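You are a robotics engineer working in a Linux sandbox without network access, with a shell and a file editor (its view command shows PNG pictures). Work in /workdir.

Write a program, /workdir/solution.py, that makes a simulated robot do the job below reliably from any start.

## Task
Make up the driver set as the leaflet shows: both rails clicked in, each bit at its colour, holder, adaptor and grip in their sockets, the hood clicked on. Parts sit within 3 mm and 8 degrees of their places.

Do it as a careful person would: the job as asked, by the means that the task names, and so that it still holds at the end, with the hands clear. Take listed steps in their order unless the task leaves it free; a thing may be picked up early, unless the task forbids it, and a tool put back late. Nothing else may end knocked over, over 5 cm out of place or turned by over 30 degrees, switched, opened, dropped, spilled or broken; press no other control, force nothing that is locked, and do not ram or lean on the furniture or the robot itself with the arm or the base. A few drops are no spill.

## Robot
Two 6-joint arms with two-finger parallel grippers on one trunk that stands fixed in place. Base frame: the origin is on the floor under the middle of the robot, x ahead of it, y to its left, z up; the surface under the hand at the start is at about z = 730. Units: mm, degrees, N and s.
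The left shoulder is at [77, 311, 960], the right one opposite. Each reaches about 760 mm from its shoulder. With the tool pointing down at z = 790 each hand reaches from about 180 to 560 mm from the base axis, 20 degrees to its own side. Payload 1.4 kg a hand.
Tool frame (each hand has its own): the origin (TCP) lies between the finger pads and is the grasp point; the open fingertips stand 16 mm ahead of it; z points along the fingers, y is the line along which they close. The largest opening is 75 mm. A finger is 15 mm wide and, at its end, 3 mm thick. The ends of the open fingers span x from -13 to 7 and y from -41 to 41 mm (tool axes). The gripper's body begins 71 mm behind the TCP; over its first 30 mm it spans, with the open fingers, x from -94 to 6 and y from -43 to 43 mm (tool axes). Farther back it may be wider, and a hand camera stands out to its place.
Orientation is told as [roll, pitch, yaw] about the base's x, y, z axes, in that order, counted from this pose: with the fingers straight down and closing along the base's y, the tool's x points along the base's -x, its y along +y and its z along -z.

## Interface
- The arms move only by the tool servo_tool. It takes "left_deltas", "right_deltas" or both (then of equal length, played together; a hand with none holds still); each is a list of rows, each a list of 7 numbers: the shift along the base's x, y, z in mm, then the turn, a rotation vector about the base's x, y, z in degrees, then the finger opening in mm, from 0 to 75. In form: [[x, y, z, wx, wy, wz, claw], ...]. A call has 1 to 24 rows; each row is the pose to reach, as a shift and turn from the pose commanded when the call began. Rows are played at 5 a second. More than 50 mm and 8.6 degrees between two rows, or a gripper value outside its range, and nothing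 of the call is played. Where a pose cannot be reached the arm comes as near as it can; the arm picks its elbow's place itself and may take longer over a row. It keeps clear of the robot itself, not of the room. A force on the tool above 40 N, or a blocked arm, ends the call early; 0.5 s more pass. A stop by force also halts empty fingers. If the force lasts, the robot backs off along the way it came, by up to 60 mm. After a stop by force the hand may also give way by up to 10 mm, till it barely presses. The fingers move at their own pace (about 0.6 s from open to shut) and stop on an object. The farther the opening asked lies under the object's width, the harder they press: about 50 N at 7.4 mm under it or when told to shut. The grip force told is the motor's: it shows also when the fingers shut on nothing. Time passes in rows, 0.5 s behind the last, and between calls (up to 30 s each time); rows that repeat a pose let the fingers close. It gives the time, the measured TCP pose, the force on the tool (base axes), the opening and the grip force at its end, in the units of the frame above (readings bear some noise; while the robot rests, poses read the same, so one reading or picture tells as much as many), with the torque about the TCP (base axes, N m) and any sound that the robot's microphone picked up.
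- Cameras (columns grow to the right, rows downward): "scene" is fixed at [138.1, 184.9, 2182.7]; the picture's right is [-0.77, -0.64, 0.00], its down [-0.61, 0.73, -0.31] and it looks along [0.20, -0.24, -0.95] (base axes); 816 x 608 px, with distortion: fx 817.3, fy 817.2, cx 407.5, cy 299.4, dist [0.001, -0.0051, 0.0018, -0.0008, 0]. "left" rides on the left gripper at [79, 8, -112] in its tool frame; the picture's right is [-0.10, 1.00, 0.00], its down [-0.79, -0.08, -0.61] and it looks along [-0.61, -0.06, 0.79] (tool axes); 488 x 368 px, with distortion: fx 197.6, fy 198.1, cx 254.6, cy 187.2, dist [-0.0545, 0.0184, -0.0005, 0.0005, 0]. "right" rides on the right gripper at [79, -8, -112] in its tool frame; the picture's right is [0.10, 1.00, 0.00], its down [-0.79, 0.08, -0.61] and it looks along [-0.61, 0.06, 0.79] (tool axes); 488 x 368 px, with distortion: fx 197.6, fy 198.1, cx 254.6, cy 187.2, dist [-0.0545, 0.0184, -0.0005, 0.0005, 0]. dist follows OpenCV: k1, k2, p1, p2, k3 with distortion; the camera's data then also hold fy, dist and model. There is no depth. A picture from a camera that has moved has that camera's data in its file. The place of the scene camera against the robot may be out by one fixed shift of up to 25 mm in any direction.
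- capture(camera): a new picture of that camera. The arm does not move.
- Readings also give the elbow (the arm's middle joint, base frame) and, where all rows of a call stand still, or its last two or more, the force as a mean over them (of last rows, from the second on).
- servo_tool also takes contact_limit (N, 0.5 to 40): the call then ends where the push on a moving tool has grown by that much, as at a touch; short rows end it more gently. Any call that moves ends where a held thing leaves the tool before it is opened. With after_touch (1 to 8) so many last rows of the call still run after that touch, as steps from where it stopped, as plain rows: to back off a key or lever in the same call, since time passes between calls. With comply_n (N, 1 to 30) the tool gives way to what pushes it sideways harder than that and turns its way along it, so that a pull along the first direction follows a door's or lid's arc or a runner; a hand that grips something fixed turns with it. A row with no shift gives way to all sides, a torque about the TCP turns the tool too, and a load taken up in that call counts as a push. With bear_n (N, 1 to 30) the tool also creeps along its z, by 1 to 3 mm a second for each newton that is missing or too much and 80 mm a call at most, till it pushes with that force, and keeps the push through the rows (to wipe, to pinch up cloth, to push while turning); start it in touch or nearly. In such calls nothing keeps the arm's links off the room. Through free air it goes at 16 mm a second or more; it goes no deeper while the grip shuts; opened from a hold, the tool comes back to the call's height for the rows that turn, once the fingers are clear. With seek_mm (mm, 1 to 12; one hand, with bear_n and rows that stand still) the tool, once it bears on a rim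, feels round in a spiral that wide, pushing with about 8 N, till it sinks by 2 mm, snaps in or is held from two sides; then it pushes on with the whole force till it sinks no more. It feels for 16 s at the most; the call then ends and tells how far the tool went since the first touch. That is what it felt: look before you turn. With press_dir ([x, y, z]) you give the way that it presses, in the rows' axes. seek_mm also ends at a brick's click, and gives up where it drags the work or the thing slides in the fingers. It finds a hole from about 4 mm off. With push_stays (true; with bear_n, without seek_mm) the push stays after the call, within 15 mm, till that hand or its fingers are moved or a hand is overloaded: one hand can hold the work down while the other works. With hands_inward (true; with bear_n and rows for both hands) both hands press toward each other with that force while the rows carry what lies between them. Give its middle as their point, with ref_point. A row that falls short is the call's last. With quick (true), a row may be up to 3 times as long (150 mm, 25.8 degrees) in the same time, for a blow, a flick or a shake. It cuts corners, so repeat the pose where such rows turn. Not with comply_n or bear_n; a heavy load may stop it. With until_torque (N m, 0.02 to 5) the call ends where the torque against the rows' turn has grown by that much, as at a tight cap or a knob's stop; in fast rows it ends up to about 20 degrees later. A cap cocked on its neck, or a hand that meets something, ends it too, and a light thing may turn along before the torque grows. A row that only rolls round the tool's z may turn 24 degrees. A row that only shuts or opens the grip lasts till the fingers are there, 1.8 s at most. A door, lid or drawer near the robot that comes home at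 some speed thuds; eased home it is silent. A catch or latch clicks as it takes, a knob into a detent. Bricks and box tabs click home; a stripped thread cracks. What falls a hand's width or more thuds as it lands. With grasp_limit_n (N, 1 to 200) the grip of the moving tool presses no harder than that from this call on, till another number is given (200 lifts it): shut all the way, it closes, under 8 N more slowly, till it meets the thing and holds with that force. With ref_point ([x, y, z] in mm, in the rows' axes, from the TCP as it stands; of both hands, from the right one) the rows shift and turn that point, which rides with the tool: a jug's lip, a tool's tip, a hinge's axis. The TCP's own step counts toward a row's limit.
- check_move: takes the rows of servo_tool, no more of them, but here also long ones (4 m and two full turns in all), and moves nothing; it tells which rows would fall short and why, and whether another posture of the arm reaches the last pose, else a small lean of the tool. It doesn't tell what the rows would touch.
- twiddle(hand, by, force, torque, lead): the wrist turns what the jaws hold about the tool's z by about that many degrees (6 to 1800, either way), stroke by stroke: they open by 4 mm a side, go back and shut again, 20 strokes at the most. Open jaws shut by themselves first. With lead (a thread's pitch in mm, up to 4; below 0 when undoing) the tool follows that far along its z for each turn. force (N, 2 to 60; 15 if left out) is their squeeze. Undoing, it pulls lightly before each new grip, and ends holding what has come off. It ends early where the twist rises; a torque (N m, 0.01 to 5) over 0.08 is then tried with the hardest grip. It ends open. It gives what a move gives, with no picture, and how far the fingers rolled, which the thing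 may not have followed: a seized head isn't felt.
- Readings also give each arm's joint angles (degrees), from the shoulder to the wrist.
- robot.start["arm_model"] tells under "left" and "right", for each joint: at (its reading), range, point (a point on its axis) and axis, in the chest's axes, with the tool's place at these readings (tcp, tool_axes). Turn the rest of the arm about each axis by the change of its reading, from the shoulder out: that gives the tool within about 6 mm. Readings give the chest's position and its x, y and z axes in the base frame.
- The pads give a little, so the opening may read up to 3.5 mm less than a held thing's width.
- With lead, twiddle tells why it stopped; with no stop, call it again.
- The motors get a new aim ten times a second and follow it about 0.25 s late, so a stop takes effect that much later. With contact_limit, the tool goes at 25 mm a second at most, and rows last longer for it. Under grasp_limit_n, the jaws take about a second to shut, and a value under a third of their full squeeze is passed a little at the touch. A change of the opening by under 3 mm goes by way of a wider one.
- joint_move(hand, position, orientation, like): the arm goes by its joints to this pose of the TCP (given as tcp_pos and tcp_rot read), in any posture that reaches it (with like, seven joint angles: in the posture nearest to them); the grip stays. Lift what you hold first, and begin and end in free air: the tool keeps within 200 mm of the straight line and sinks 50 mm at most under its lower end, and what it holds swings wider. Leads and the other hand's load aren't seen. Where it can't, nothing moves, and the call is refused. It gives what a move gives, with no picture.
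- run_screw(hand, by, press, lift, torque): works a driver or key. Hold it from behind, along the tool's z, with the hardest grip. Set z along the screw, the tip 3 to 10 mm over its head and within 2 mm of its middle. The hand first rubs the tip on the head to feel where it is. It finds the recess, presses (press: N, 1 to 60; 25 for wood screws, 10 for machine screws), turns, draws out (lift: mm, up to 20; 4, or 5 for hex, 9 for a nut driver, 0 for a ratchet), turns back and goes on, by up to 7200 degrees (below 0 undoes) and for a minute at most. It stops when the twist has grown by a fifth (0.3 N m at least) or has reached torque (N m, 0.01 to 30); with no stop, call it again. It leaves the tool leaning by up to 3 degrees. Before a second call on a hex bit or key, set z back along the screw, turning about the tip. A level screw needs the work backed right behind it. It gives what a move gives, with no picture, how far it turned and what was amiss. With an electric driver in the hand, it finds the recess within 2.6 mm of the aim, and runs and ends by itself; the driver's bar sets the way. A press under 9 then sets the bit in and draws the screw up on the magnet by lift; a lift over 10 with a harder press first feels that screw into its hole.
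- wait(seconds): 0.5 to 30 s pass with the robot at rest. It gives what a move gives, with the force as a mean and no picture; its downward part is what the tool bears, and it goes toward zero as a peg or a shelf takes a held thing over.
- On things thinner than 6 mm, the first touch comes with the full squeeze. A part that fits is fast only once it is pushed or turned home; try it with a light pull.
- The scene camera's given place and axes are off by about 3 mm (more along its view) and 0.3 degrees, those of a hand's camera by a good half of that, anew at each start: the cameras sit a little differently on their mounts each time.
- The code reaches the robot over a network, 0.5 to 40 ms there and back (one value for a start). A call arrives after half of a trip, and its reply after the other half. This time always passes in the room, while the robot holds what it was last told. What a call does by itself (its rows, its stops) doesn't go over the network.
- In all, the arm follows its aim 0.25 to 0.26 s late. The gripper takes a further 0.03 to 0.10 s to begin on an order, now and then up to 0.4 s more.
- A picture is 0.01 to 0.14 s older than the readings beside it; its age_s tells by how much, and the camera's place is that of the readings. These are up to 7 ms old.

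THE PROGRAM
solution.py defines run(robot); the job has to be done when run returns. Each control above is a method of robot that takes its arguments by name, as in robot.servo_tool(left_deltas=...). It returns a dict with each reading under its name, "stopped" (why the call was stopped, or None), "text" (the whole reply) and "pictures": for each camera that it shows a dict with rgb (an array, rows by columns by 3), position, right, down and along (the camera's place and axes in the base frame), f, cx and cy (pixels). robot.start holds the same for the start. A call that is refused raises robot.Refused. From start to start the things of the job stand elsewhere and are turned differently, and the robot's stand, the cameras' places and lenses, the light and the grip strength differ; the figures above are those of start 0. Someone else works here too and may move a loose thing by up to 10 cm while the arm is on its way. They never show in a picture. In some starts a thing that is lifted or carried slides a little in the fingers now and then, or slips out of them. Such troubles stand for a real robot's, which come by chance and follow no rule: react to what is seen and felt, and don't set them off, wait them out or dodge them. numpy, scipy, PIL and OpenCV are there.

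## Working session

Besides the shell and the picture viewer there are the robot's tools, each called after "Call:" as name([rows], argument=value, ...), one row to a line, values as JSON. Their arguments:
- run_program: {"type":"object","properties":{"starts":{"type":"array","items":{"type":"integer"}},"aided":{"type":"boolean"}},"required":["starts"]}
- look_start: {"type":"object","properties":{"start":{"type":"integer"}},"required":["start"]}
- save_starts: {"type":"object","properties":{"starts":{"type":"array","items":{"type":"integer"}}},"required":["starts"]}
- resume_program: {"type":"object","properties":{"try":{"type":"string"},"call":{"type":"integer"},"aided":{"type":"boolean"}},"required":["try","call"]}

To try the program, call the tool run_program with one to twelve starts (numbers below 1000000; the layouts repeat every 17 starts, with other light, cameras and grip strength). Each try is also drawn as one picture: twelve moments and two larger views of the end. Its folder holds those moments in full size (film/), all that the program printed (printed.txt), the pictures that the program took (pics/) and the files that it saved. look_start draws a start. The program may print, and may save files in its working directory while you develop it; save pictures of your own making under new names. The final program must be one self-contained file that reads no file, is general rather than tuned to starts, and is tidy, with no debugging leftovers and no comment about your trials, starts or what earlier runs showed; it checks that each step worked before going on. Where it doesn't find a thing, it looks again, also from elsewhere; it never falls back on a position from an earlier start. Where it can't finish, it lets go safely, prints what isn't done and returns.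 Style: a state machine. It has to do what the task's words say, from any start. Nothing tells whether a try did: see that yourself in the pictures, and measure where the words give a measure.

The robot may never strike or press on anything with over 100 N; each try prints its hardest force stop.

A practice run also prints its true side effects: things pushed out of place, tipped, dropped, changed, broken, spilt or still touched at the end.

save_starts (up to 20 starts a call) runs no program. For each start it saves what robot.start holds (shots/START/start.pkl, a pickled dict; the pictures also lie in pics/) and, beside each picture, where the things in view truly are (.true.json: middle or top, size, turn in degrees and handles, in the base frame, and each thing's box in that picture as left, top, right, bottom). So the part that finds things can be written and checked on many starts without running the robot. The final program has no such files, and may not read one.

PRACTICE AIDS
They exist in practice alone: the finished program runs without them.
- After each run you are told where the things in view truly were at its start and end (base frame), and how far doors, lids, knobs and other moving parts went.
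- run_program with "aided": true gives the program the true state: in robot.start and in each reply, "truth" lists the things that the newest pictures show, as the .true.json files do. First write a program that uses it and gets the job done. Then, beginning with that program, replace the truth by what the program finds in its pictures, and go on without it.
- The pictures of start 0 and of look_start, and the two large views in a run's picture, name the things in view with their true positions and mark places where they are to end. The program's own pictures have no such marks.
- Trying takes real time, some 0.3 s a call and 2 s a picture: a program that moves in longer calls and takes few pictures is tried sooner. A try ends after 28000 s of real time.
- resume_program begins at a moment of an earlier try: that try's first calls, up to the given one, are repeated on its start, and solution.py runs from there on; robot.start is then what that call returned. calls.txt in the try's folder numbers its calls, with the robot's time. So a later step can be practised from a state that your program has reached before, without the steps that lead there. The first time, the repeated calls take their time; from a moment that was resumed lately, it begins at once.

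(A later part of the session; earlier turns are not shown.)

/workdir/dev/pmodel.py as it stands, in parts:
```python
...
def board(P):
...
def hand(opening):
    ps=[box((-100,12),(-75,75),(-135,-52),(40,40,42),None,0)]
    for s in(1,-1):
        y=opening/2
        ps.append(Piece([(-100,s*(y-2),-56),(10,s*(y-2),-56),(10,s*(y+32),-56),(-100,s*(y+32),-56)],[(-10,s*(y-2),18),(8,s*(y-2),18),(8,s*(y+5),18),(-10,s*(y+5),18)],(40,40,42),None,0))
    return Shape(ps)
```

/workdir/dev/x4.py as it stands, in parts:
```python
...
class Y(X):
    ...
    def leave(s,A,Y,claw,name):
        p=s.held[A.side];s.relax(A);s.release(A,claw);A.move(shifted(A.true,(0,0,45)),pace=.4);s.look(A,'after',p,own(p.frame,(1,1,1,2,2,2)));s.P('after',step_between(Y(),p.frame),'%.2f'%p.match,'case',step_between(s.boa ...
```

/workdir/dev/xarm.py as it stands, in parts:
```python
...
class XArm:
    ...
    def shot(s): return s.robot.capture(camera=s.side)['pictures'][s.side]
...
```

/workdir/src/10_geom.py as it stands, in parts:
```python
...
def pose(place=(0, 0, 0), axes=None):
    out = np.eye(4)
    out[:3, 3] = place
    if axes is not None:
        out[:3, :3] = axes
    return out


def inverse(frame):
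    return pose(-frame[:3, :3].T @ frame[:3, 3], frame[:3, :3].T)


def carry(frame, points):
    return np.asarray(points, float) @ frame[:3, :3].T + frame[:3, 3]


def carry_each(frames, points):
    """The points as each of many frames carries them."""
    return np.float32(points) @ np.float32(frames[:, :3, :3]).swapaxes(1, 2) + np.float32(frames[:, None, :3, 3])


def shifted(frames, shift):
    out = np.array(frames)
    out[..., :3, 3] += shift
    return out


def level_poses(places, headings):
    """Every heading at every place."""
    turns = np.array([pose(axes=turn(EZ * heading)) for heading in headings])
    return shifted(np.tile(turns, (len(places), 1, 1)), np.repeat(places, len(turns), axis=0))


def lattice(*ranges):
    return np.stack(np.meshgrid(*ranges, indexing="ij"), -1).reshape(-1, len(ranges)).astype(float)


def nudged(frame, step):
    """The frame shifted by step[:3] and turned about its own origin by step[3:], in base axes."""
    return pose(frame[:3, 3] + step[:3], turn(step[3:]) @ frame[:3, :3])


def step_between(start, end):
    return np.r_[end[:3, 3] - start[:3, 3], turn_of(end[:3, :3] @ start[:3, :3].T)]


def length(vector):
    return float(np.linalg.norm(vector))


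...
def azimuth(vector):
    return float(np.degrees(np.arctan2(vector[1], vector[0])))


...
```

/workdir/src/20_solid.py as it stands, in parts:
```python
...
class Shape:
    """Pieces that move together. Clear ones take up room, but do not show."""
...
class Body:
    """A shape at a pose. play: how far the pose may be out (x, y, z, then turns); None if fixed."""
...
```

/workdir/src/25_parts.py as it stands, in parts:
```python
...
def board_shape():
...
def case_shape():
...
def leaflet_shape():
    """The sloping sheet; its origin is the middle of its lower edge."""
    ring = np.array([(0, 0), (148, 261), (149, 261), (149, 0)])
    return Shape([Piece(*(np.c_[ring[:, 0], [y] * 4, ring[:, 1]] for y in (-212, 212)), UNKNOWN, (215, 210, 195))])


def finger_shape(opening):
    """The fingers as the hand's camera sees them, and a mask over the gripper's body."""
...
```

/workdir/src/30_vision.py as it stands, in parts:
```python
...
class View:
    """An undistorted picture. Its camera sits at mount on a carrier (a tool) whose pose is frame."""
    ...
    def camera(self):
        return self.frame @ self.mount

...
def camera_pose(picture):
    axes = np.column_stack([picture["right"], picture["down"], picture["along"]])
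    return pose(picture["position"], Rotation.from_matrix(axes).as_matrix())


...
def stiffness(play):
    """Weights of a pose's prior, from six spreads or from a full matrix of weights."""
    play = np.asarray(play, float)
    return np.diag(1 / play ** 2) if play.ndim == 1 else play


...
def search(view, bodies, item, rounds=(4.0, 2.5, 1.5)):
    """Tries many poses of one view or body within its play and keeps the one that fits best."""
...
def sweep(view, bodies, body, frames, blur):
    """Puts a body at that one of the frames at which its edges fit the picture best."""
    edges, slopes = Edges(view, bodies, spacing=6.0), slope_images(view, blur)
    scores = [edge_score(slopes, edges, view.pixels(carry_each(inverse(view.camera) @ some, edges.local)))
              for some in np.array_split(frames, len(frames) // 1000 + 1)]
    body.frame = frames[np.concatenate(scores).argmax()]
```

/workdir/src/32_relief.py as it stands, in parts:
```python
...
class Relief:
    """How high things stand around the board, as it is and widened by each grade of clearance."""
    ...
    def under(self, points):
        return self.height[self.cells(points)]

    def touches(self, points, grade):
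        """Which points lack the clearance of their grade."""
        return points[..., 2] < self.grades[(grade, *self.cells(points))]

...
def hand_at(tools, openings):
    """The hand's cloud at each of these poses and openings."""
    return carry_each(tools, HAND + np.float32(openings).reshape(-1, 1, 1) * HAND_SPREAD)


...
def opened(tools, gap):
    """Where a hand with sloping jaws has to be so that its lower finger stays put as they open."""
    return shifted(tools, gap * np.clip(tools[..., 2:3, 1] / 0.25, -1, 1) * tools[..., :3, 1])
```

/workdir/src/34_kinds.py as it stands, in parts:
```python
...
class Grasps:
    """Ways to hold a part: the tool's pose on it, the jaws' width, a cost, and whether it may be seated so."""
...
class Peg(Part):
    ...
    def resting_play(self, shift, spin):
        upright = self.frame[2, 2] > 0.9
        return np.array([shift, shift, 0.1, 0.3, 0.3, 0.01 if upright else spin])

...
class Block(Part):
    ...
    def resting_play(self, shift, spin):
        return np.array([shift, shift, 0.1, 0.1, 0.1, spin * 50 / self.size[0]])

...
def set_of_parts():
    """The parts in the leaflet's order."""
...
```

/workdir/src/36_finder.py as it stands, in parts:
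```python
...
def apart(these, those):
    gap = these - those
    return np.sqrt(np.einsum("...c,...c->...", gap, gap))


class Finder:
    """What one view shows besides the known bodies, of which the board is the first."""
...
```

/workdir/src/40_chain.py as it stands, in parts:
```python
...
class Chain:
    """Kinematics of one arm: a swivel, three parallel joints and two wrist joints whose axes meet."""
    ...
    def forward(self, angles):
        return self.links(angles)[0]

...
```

```bash
cd /workdir; cp src/50_arm.py dev/arm_old.py; cat > src/50_arm.py <<'E'


# ---------------------------------------------------------------------------------------------
# One arm. "tool" is the pose that the motors tell, "true" the pose that the pictures have shown.
# ---------------------------------------------------------------------------------------------

LAG = np.array([0.27, 1.42, 0.72, 0.68, 0.72, 0.68])        # how far friction holds each joint back
DROOP = np.array([0.0, 0.2, 0.05, 0.0, 0.0, 0.0])           # where in that band gravity leaves it
JERK = np.array([0.16, 0.17, 0.28, 0.13, 0.13, 0.13])       # how uncertain a joint's stop is
SPRING = np.array([70.0, 70.0, 70.0, 10.0, 10.0, 10.0])     # the joints' stiffness, N m per radian
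WIDE_OPEN = 75.0


class Setback(Exception):
    """A step did not go as planned."""


class Sag:
    """Learns from pictures how far the hand truly is from its readings, posture by posture."""

    STEADY = np.array([0.8, 1.0, 1.2, 2.0, 1.8, 1.8]) ** 2
    CHANGING = np.array([0.25, 0.5, 0.6, 0.9, 0.7, 0.5]) ** 2
    SLACK = np.array([0.15, 0.1, 0.1, 0.2, 0.1, 0.1]) ** 2
    SHIFT = np.diag([12.0, 12.0, 4.0, 0.0, 0.0, 0.0]) ** 2
    FRAME = np.diag([3.0, 3.0, 3.0, 0.3, 0.3, 0.3]) ** 2
    SPAN = np.array([45.0, 35.0, 45.0, 45.0, 40.0, 70.0])

    def __init__(self, chain):
        self.chain = chain
        self.travel = 0.0
        self.looks = []
        self.shift = np.zeros(3)            # the part of the error that no posture changes

    def site(self, angles, travel):
        return angles[None], self.chain.rates(angles)[None], np.array([travel])

    def likeness(self, these, those):
        (qa, ja, ta), (qb, jb, tb) = these, those
        near = np.exp(-0.5 * np.sum(((qa[:, None] - qb) / self.SPAN) ** 2, axis=2))[..., None]
        recent = np.exp(-np.abs(ta[:, None] - tb) / 4.0)[..., None]
        joints = self.STEADY + near * self.CHANGING + recent * self.SLACK
        blocks = np.einsum("aij,abj,bkj->aibk", ja, joints, jb)
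        blocks += (0.5 + 0.5 * near[:, None]) * self.FRAME[None, :, None, :] + self.SHIFT[None, :, None, :]
        return blocks.reshape(6 * len(qa), 6 * len(qb))

    def learn(self, angles, error, spread):
        if len(self.looks) >= 45:
            older = self.sites[0][:-3] / self.SPAN
            gaps = np.linalg.norm(older[:, None] - older, axis=2) + 99 * np.tri(len(older))
            del self.looks[gaps.min(1).argmin()]
        self.looks.append((self.site(angles, self.travel), error, spread))
        sites, errors, spreads = zip(*self.looks)
        self.sites = [np.concatenate(column) for column in zip(*sites)]
        self.inverse = np.linalg.inv(self.likeness(self.sites, self.sites) + block_diag(*spreads))
        self.weights = self.inverse @ np.concatenate(errors)
        self.shift = (self.SHIFT @ self.weights.reshape(-1, 6).sum(0))[:3]

    def expect(self, angles, travel=0.0):
        """The likely error at these angles, reached after that much more travel, and its covariance."""
        here = self.site(angles, self.travel + travel)
        own = self.likeness(here, here)
        if not self.looks:
            return np.zeros(6), own
        shared = self.likeness(here, self.sites)
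        return shared @ self.weights, own - shared @ self.inverse @ shared.T


class Arm:
    def __init__(self, robot, side):
        self.robot, self.side = robot, side
        self.chain = Chain(robot.start, side)
        self.sag = Sag(self.chain)
        self.angles, self.heard = self.chain.zero, ""
        self.take(robot.start)
        self.aim, self.command, self.claw = self.tool, self.angles, min(self.opening, WIDE_OPEN)
        self.home, self.bias = self.angles, np.zeros(6)
        self.mount = self.told_mount = inverse(self.tool) @ camera_pose(robot.start["pictures"][side])
        self.calibrated, self.parked, self.load = False, True, None

    def take(self, reply):
        rot = Rotation.from_euler("xyz", reply[self.side + "_tcp_rot"], degrees=True).as_matrix()
        self.note(pose(reply[self.side + "_tcp_pos"], rot @ TOOL_DOWN),
                  np.array(reply[self.side + "_joint angles"])[JOINTS])
        self.opening = reply[self.side + "_opening"]
        self.heard += str(reply.get("heard", ""))
        self.force = np.array(reply[self.side + "_contact_force"])  #D

    def note(self, tool, rough):
        """Sharpens the rounded joint angles with the tool's pose."""
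        rates = self.chain.rates(rough)
        angles = rough + np.linalg.solve(rates.T @ rates + np.eye(6),
                                         rates.T @ step_between(self.chain.forward(rough), tool))
        self.sag.travel += np.abs(angles - self.angles).max()
        self.angles, self.tool = angles, self.chain.forward(angles)
        self.true = nudged(self.tool, self.sag.expect(angles)[0])

    def solve(self, frames):
        """Rough joint angles for true poses, and the room that they leave."""
        return self.chain.solve(shifted(frames, -self.sag.shift))

    def angles_for(self, frame):
        """The joint readings at which the hand truly has this pose."""
        angles = self.solve(frame)[0]
        for _ in range(3):
            error = self.sag.expect(angles, np.abs(angles - self.angles).max())[0]
            angles = self.chain.solve(nudged(frame, -error))[0]
        return angles

    def send(self, commands, claw=None):
        """Plays joint commands, with more rows put between any two that lie too far apart."""
        self.claw = float(min(self.claw if claw is None else claw, WIDE_OPEN))
        rows = [self.command]
        for command in np.clip(commands, self.chain.low + 0.3, self.chain.high - 0.3):
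            step = step_between(*self.chain.forward(np.array([rows[-1], command])))
            count = int(max(length(step[:3]) / 46, length(step[3:]) / 8.0)) + 1
            rows += list(np.linspace(rows[-1], command, count + 1)[1:])
        for first in range(1, len(rows), 24):
            frames = self.chain.forward(np.array(rows[first:first + 24]))
            deltas = [step_between(self.aim, frame).tolist() + [self.claw] for frame in frames]
            reply = self.robot.servo_tool(**{self.side + "_deltas": deltas})
            self.take(reply)
            self.aim, self.command = frames[-1], rows[first + len(frames) - 1]
            if reply["stopped"]:
                self.aim, self.command, self.bias = self.tool, self.angles, np.zeros(6)
                raise Setback(reply["stopped"])

    def rows_along(self, path, pace, ease):
        """Commands for a path of joint angles: paced, and set ahead of each joint by its friction."""
        path = np.array([self.angles] + list(path))
        frames = self.chain.forward(path)
        steps = np.array([step_between(a, b) for a, b in zip(frames, frames[1:])])
        cost = np.hypot(np.linalg.norm(steps[:, :3], axis=1) / 42, np.linalg.norm(steps[:, 3:], axis=1) / 7.5)
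        along = np.r_[0, np.cumsum(cost + 1e-6)]
        marks = [along[-1]]
        while marks[-1] > 0:
            marks.append(marks[-1] - min(pace, 0.06 * 2.2 ** (len(marks) - 1) if ease else pace))
        marks = (np.array(marks[-2::-1]) - marks[-1]) * along[-1] / (along[-1] - marks[-1])
        wanted = np.array([np.interp(marks, along, column) for column in path.T]).T
        lead, rows = np.clip(self.command - self.bias - self.angles + DROOP, -LAG, LAG), []
        for before, angles in zip(np.vstack([path[0], wanted]), wanted):
            lead = np.clip(lead + 8 * (angles - before), -LAG, LAG)
            rows.append(angles + lead - DROOP)
        return rows

    def line(self, start, goal):
        """Joint angles along the straight line between two postures."""
        first, last = self.chain.forward(np.array([start, goal]))
        step = step_between(first, last)
        shares = np.linspace(0, 1, int(length(step[:3]) / 10 + length(step[3:]) / 3) + 2)
        return list(self.chain.solve([nudged(first, step * share) for share in shares])[0][1:])

    def move(self, frames, claw=None, pace=1.0, rest=True):
        """Takes the hand along straight lines through these true poses."""
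        path = [self.angles]
        for frame in frames:
            path += self.line(path[-1], self.angles_for(frame))
        rows = self.rows_along(path[1:], pace, rest)
        if rest:
            rows += [rows[-1], 0.3 * rows[-1] + 0.7 * (path[-1] - DROOP)]
        self.bias, self.parked = np.zeros(6), False
        self.send(rows, claw)
        if rest and length(step_between(self.tool, self.chain.forward(path[-1]))[:3]) > 18:
            raise Setback("the hand fell short")

    def trim(self, point, wish, weights):
        """A small step (shift of a point on the tool, turn) by those joints that can make it most exactly."""
        rates = self.chain.rates(self.angles, point - self.sag.shift) * np.asarray(weights)[:, None]
        wish, best = wish * weights, (np.inf, None)
        for chosen in itertools.product((0.0, 1.0), repeat=6):
            some = rates * chosen
            step = np.linalg.solve(some.T @ some + 0.02 * np.eye(6), some.T @ wish)
            cost = np.sum((some @ step - wish) ** 2) + np.sum((some * JERK) ** 2)
            best = min(best, (cost, step), key=lambda pair: pair[0])
        step = best[1]
        moving = np.abs(step) > 0.04
        if moving.any():
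            goal, lead = self.angles + step - DROOP, np.sign(step) * moving * LAG
            self.send([goal + lead - 0.6 * step, goal + lead - 0.2 * step, goal + lead, goal + lead, goal + 0.2 * lead])
        return moving.any()

    def press(self, point, step, force, claw=None):
        """Moves a point of the tool by a step (shift, turn about it) while it pushes down with this force."""
        goal = nudged(pose(point), np.asarray(step, float)) @ pose(-point) @ self.true
        target = self.angles + self.solve(goal)[0] - self.solve(self.true)[0]
        rates = np.degrees(self.chain.rates(self.angles, point - self.sag.shift)[2]) / 1000
        bias = np.degrees(-force * rates / SPRING)
        rows = self.rows_along(self.line(self.angles, target), 0.08, False)
        rows += [rows[-1]] * 2
        shares = np.minimum(np.arange(1, len(rows) + 1) / (len(rows) - 1), 1)[:, None]
        rows, self.bias = rows + self.bias + shares * (bias - self.bias), bias
        self.send(rows, claw)

    def relax(self):
        self.bias = np.zeros(6)
        self.send([self.angles])

    def set_claw(self, claw):
        self.send([self.command], claw)

    def reset_aim(self, frame):
        """Goes to a pose in free air by a call that makes the commanded pose known again."""
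        command = np.clip(self.angles_for(frame), self.chain.low + 2, self.chain.high - 2) - DROOP
        aim = self.chain.forward(command)
        rot = Rotation.from_matrix(aim[:3, :3] @ TOOL_DOWN).as_euler("xyz", degrees=True)
        self.take(self.robot.joint_move(hand=self.side, position=aim[:3, 3].tolist(), orientation=rot.tolist(),
                                        like=np.insert(command, 2, 0).tolist()))
        self.aim, self.command, self.bias = aim, command, np.zeros(6)

    def picture(self):
        """A view from the hand's camera, at the pose that is expected and with the play that this has."""
        reply = self.robot.capture(camera=self.side)
        picture = reply["pictures"][self.side]
        self.heard += str(reply.get("heard", ""))
        self.note(camera_pose(picture) @ inverse(self.told_mount), self.angles)
        view = View(picture, self.true, self.mount)
        view.play = np.linalg.inv(2 * self.sag.expect(self.angles)[1] + np.diag([0.5, 0.5, 0.5, 0.2, 0.2, 0.2]) ** 2)
        return view

    def learn(self, view):
        """Takes in what the picture itself, without the expectation, tells of the hand's pose."""
        weight = np.linalg.inv(view.spread)
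        spread = np.linalg.inv(weight - view.play + stiffness([30, 30, 30, 10, 10, 10]))
        error = step_between(self.tool, self.true) + spread @ weight @ step_between(self.true, view.frame)
        self.sag.learn(self.angles, error, spread + np.diag([0.05, 0.05, 0.05, 0.02, 0.02, 0.02]) ** 2)
        self.true = view.frame
E
cat > src/60_bench.py <<'E'


# ---------------------------------------------------------------------------------------------
# The bench: what is known of the things on the table, kept up to date by looking.
# ---------------------------------------------------------------------------------------------

BOARD_TOP = 740.0
CASE_PLAY = np.array([0.15, 0.15, 0.01, 0.01, 0.01, 0.06])      # how far each may have moved since the last look
SEAT_PLAY = np.array([0.3, 0.3, 0.1, 0.1, 0.1, 0.3])
ASKEW_PLAY = np.array([1.0, 1.0, 1.0, 2.0, 2.0, 2.0])
HELD_PLAY = np.array([0.25, 0.15, 0.25, 0.3, 0.5, 0.3])
SLID_PLAY = np.array([3.0, 0.2, 3.0, 0.5, 7.0, 0.5])


class Bench:
    def __init__(self):
        self.parts = set_of_parts()
        self.board, self.case = Body(board_shape(), None), Body(case_shape(), None, CASE_PLAY)
        self.leaflet = Body(leaflet_shape(), None, used=False)
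        self.view = self.ground = None

    def locate(self, view):
        """Finds the board, with the case on it, and the leaflet behind it in a view from afar."""
        outline = Body(Shape(self.board.shape.pieces + self.case.shape.pieces[:9]), pose((500, -50, BOARD_TOP)))
        places = lattice(range(380, 620, 6), range(-260, 200, 6), [BOARD_TOP])
        sweep(view, [outline], outline, level_poses(places, range(-4, 5, 2)), 3.0)
        outline.play = np.array([5, 5, 5, 0.1, 0.1, 1])
        search(view, [outline], outline)
        outline.play = np.array([15, 15, 15, 0.3, 0.3, 1])
        fit([view], [outline], (4.0, 2.0, 1.5))
        log("board", outline.frame[:3, 3], outline.match)  #D
        if outline.match < 0.3:
            return False
        level = level_poses([(*outline.frame[:2, 3], BOARD_TOP)], [azimuth(outline.frame[:, 0])])[0]
        view.frame = level @ inverse(outline.frame) @ view.frame
        self.board.frame = self.case.frame = level

        both = [Body(outline.shape, level, used=False), Body(self.leaflet.shape, level @ pose((230, 0, -BOARD_THICK)))]
        places = lattice(range(190, 300, 4), range(-150, 150, 4), [-BOARD_THICK])
        sweep(view, both, both[1], level @ level_poses(places, range(-10, 11, 2)), 2.0)
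        both[1].play = np.array([5, 5, 0.1, 0.1, 3, 2])
        fit([view], both, (4.0, 2.0, 1.5))
        self.leaflet.frame = both[1].frame
        self.ground = Relief(self.board, [self.board, self.case, self.leaflet])
        log("leaflet", step_between(level, self.leaflet.frame), both[1].match)  #D
        return True

    @property
    def top(self):
        return self.board.frame[2, 3]

    def on_board(self, x, y, z=0.0):
        return carry(self.board.frame, (x, y, z))

    def lying(self):
        """The parts whose places are known and that no hand holds."""
        return [part for part in self.parts if part.found and not part.on_hand]

    def relief(self, without=None):
        """All that a hand could run into. A part that went missing may still be where it was."""
        parts = [part for part in self.parts if part.frame is not None and not part.on_hand and part is not without]
        return Relief(self.board, [self.board, self.case, self.leaflet] + parts)

    def seat_of(self, part):
        """Where a part's foot belongs. A bit's seat goes with its rail."""
        seat = self.case.frame @ part.seat
        if part.rail is not None and part.rail.seated:
            seat = part.rail.frame @ inverse(self.nearest_seat(part.rail, part.rail.frame)) @ seat
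        return seat

    def nearest_seat(self, part, frame):
        """The part's seat, turned so that it is most like this pose."""
        seats = self.seat_of(part) @ part.seats()
        return seats[(seats[:, :3, 0] @ frame[:3, 0]).argmax()]

    def bodies(self, arm):
        """The bodies that this hand's camera can meet, each with its play, and the poses that some are tied to."""
        ties = {}
        for part in self.lying():
            part.used = not part.seated or isinstance(part, Block)
            if not part.seated:
                part.play = ASKEW_PLAY if part.askew else part.resting_play(part.frame, 1.0, 2.0)
            elif part.used:
                part.play, ties[part] = SEAT_PLAY, self.nearest_seat(part, part.frame)
            else:
                part.play, part.frame = None, self.seat_of(part)
        held = [] if arm.load is None else [arm.load]
        for part in held:
            part.used, part.play, ties[part] = True, HELD_PLAY, part.anchor
        fingers = Body(finger_shape(arm.opening), np.eye(4), on_hand=True, used=False)
        return [self.board, self.case, self.leaflet, fingers] + self.lying() + held, ties

    def calibrate(self, arm):
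        """Finds out from the fingers, open and half shut, how the camera sits on the hand."""
        frame, play = np.eye(4), np.array([1.8, 1.5, 1.8, 0.2, 0.2, 0.2])
        for claw in (20, WIDE_OPEN):
            arm.set_claw(claw)
            view, fingers = arm.picture(), Body(finger_shape(arm.opening), frame, play, on_hand=True)
            view.play = None
            fit([view], [fingers, Body(self.board.shape, self.board.frame, used=False)], (4.0, 2.0, 1.5))
            frame, play = fingers.frame, np.linalg.inv(fingers.spread)
        arm.mount, arm.calibrated = inverse(frame) @ arm.mount, True
        log("calib", arm.side, step_between(np.eye(4), frame), fingers.match)  #D

    def look(self, arm, survey=True):
        """Takes a picture and learns from it where the hand is and, in a survey, what has changed."""
        view = self.view = arm.picture()
        bodies, ties = self.bodies(arm)
        placed = self.place(view, bodies, ties)
        shot(arm, view, bodies, placed)  #D
        if not placed:
            return False
        arm.learn(view)
        if survey:
            if arm.load is not None:
                self.follow_slide(view, bodies, arm.load)
            self.take_stock(view, arm)
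        return True

    def place(self, view, bodies, ties):
        """Fits the view, searching ever more widely, till the board and the case are seen where they should be."""
        before, play = {item: item.frame for item in [view] + bodies}, view.play
        unsure = np.trace(np.linalg.inv(play)[:3, :3]) > 12
        for attempt, wider in enumerate((1, 1, 2, 2, 3)):
            if attempt or unsure:
                view.play = play / wider ** 2
                search(view, bodies, view, (6.0, 4.0, 2.5, 1.5) if attempt else (4.0, 2.5, 1.5), attempt)
            view.play = play
            fit([view], bodies, (4.0, 2.0, 1.5), {**before, **ties})
            seen = self.board.seen + self.case.seen
            view.match = (self.board.seen * self.board.match + self.case.seen * self.case.match) / max(seen, 1e-6)
            view.attempt, view.seen = attempt, seen  #D
            if view.match > 0.42 and seen > 20:
                return True
            for item, frame in before.items():
                item.frame = frame
        return False

    @staticmethod
    def follow_slide(view, bodies, part):
        """Finds a held part anew if it has slid between the pads."""
        trial = Body(part.shape, part.frame, SLID_PLAY, on_hand=True)
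        scene = [body.backdrop() for body in bodies if body is not part] + [trial]
        for wider in (1, 2.5):
            trial.frame, trial.play = part.frame, SLID_PLAY * (wider, 1, wider, 1, wider, 1)
            search(view, scene, trial, (2.5, 1.5))
            fit([view.fixed()], scene, (2.5, 1.5))
            gone = np.linalg.norm(carry(trial.frame, part.shape.cloud) - carry(part.anchor, part.shape.cloud), axis=1)
            if trial.match > part.match + 0.1 or (gone.max() > 1.8 and trial.match > part.match - 0.01):
                log("slid", part.name, step_between(part.anchor, trial.frame), part.match, trial.match)  #D
                part.frame = part.anchor = trial.frame
                part.match = trial.match
            if part.match > 0.55:
                break

    def take_stock(self, view, arm):
        """Gives up the loose parts that are not where they were, and looks for all that are missing."""
        for part in self.lying():
            reach = length(part.centre - view.camera[:3, 3])
            if not part.seated and part.seen > 12 and part.match < 0.3 and reach < SIGHT:
                log("doubt", part.name, part.seen, part.match, reach)  #D
                part.found = False
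        missing = [part for part in self.parts if not part.found]
        if not missing:
            return
        finder = Finder(view.fixed(), self.bodies(arm)[0], self.ground)
        holes = self.board.frame @ level_poses([hole + (0,) for hole in RACK_HOLES + STAND_HOLES], [-90])
        for part, trial in finder.assign(missing, holes):
            stayed = part.frame is not None and length(step_between(part.frame, trial.frame)[:5]) < 5
            if stayed and isinstance(part, Peg):
                trial.frame = pose(trial.frame[:3, 3], part.frame[:3, :3])
            part.keyed = trial.in_hole or (stayed and part.keyed)
            part.frame, part.askew, part.found = trial.frame, trial.askew, True
            log("found", part.name, carry(inverse(self.board.frame), part.centre), part.frame[2, :3], trial.colour, trial.match, trial.askew, part.keyed)  #D

    def check_seat(self, arm, part):
        """Whether the last view shows the part in its seat; None if it shows too little of it."""
        seat = self.nearest_seat(part, part.frame)
        others = [body.backdrop() for body in self.bodies(arm)[0] if body is not part]
        trial = Body(part.shape, seat, np.array([1, 1, 3, 2, 2, 2]))
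        fit([self.view.fixed()], others + [trial], (4.0, 2.0, 1.5))
        out = np.linalg.norm(carry(trial.frame, part.middle) - carry(seat, part.middle))
        log("check", part.name, step_between(seat, trial.frame), trial.seen, trial.match)  #D
        return None if trial.seen < 15 else trial.match > 0.3 and out < 2.8
E
cat > src/70_plan.py <<'E'


# ---------------------------------------------------------------------------------------------
# Planning: which hand takes a part how, and where it is put down if it has to be taken anew.
# ---------------------------------------------------------------------------------------------

PICK_GAP, LEAVE_GAP = 6.5, 3.5              # how far each finger stands off a part
DETOUR, DEAD_END = 6.0, 200.0               # the cost of putting a part down, and of not getting on from there


class Planner:
    """Plans for one part among the things as they stand now."""

    def __init__(self, bench, arms, part):
        self.bench, self.arms, self.part = bench, arms, part
        self.relief = bench.relief(without=part)

    def costs(self, arm, frames, grasps, gap):
        """How awkward it is to hold the part at each frame (rows) by each grasp (columns)."""
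        tools = frames[:, None] @ grasps.tools
        out = np.full(tools.shape[:2], np.inf)
        rows, columns = np.nonzero(tools[..., 2, 2] < -0.35)
        tools = tools[rows, columns]
        room = arm.solve(tools)[1] if len(tools) else np.zeros(0)
        rows, columns, tools, room = (values[room > 5] for values in (rows, columns, tools, room))
        lean = np.degrees(np.arctan2(-tools[:, 2, 0], -tools[:, 2, 2]))
        cost = 6 * np.clip((45 - room) / 40, 0, 1) ** 2 + ((lean - 18) / 28) ** 2
        tops = carry_each(frames, self.part.shape.cloud)[..., 2].max(1)
        for some in np.array_split(np.arange(len(tools)), len(tools) // 3000 + 1):
            points = hand_at(opened(tools[some], gap), np.minimum(grasps.widths[columns[some]] + 2 * gap, WIDE_OPEN))
            free = ~self.relief.touches(points, HAND_GRADES).any(1)
            free &= points[:, HAND_GRADES == 2, 2].min(1, initial=np.inf) > tops[rows[some]] + 6
            some, near = some[free], self.relief.touches(points[free], HAND_GRADES + 1).sum(1)
            out[rows[some], columns[some]] = cost[some] + 0.5 * np.sqrt(near)
        return out

    def seat_costs(self, arm, grasps):
        """The seats (rows) by each grasp. A foot whose turn is not known needs room to be twisted."""
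        seats = self.bench.seat_of(self.part) @ self.part.seats()
        out = np.full((len(seats), len(grasps.rows)), np.inf)
        if grasps.final.any():
            out[:, grasps.final] = self.costs(arm, seats, grasps.only(grasps.final), LEAVE_GAP)
        if self.part.lead_in and not self.part.keyed:
            out = 0.6 * out + 0.4 * np.maximum(np.roll(out, 1, 0), np.roll(out, -1, 0))
        return out

    def stages(self, face):
        """Poses on open, level ground in which the part can rest on this face."""
        outline = carry(face, self.part.shape.cloud)[:, :2]
        low, high = outline.min(0) - 8, outline.max(0) + 8
        spots = lattice(range(-170, 171, 34), range(-340, 341, 40), [0])
        spots[spots[:, 0] < BOARD_X[0], 2] = -BOARD_THICK
        frames = self.bench.board.frame @ level_poses(spots, range(0, 360, 30))
        patch = lattice(*(np.linspace(a, b, int((b - a) / 5) + 2) for a, b in zip(low, high)), [0])
        rise = self.relief.under(carry_each(frames, patch)) - frames[:, 2:3, 3]
        frames = frames[(np.abs(rise) < 1).all(1) & (frames[:, 0, 3] > 290)]
        here = self.bench.on_board(0, 0) * (0.8, 0.5, 1)
        return frames[np.argsort(np.linalg.norm(frames[:, :3, 3] - here, axis=1), kind="stable")[:420]]

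    def onward(self, firsts, kinds):
        """For each arm's first grasps: the poses to put the part down at, and the cost of all that follows."""
        handy = self.part.grasps.only(self.part.grasps.handy)
        ahead = {arm: self.seat_costs(arm, handy).min(0) for arm in self.arms}
        stages = [(self.stages(face), face, leans) for face, leans in kinds]
        rests = np.concatenate([floors @ face for floors, face, _ in stages])
        releases = [(floors @ release, number) for number, (floors, face, leans) in enumerate(stages)
                    for release in [face] + leans]
        firsts_of = np.cumsum([0] + [len(floors) for floors, _, _ in stages])
        ends = np.concatenate([firsts_of[number] + np.arange(len(frames)) for frames, number in releases])
        extra = np.concatenate([np.full(len(frames), DETOUR + 2 * (abs(frames[:, 2, 2] - 0.7) < 0.25).any())
                                for frames, _ in releases])[:, None]
        releases = np.concatenate([frames for frames, _ in releases])
        takes = {arm: self.costs(arm, rests, handy, PICK_GAP) + handy.costs for arm in self.arms}
        left = np.min([(takes[arm] + ahead[arm]).min(1, initial=DEAD_END) for arm in self.arms], axis=0)
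        if len(kinds) > 1:
            puts = {arm: self.costs(arm, releases, handy, LEAVE_GAP) + extra for arm in self.arms}
            for _ in range(2):
                ahead = {arm: np.minimum(ahead[arm], (puts[arm] + left[ends, None]).min(0)) for arm in self.arms}
                left = np.min([(takes[arm] + ahead[arm]).min(1, initial=DEAD_END) for arm in self.arms], axis=0)
        return releases, rests[ends], {arm: self.costs(arm, releases, grasps, LEAVE_GAP) + extra + left[ends, None]
                                       for arm, grasps in firsts.items()}

    def deliveries(self, firsts, spent):
        """The best of these grasps and where it takes the part: cost, arm, grasp, release pose, resting pose."""
        seats = self.bench.seat_of(self.part) @ self.part.seats()
        tables, releases, rests = {arm: self.seat_costs(arm, grasps) for arm, grasps in firsts.items()}, seats, None
        best, kinds = (np.inf, None, None, None, None), self.part.stages()
        for depth, enough in enumerate((DETOUR + 5, 2 * DETOUR + 12, 0)):
            if depth:
                releases, rests, tables = self.onward(firsts, kinds[:1] if depth == 1 else kinds)
            for arm, table in tables.items():
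                total = table + spent[arm]
                if total.size and total.min() < best[0]:
                    row, column = np.unravel_index(total.argmin(), total.shape)
                    best = total.min(), arm, firsts[arm].rows[column], releases[row], depth and rests[row]
            if best[0] < enough or depth >= len(kinds):
                break
        return best

    def pick(self):
        """The arm and the grasp with which to take the part from where it rests."""
        grasps, firsts, spent = self.part.grasps, {}, {}
        for arm in self.arms:
            cost = self.costs(arm, self.part.frame[None], grasps, PICK_GAP)[0] + grasps.costs + arm.parked * 0.7
            for side, tool in self.part.misses:
                cost += 3 * (side == arm.side) * (np.abs(grasps.tools - tool)[:, :3, :3].max((1, 2)) < 0.25)
            chosen = np.isfinite(cost) & (np.argsort(np.argsort(cost)) < 200)
            if chosen.any():
                firsts[arm], spent[arm] = grasps.only(chosen), cost[chosen]
        best = self.deliveries(firsts, spent) if firsts else (np.inf, None, None)
        log("plan", self.part.name, best[0], best[1] and best[1].side)  #D
        return best[1:3]

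    def delivery(self, arm, final):
        """Where to let go of the held part, and how it will rest then: 0 if that is its seat."""
        grasp = Grasps([(inverse(self.part.frame), self.part.held_width, 0.0, final, False)])
        best = self.deliveries({arm: grasp}, {arm: 0.0})
        log("deliver", self.part.name, best[0])  #D
        return best[3:]
E
```

```text
(no output)
```

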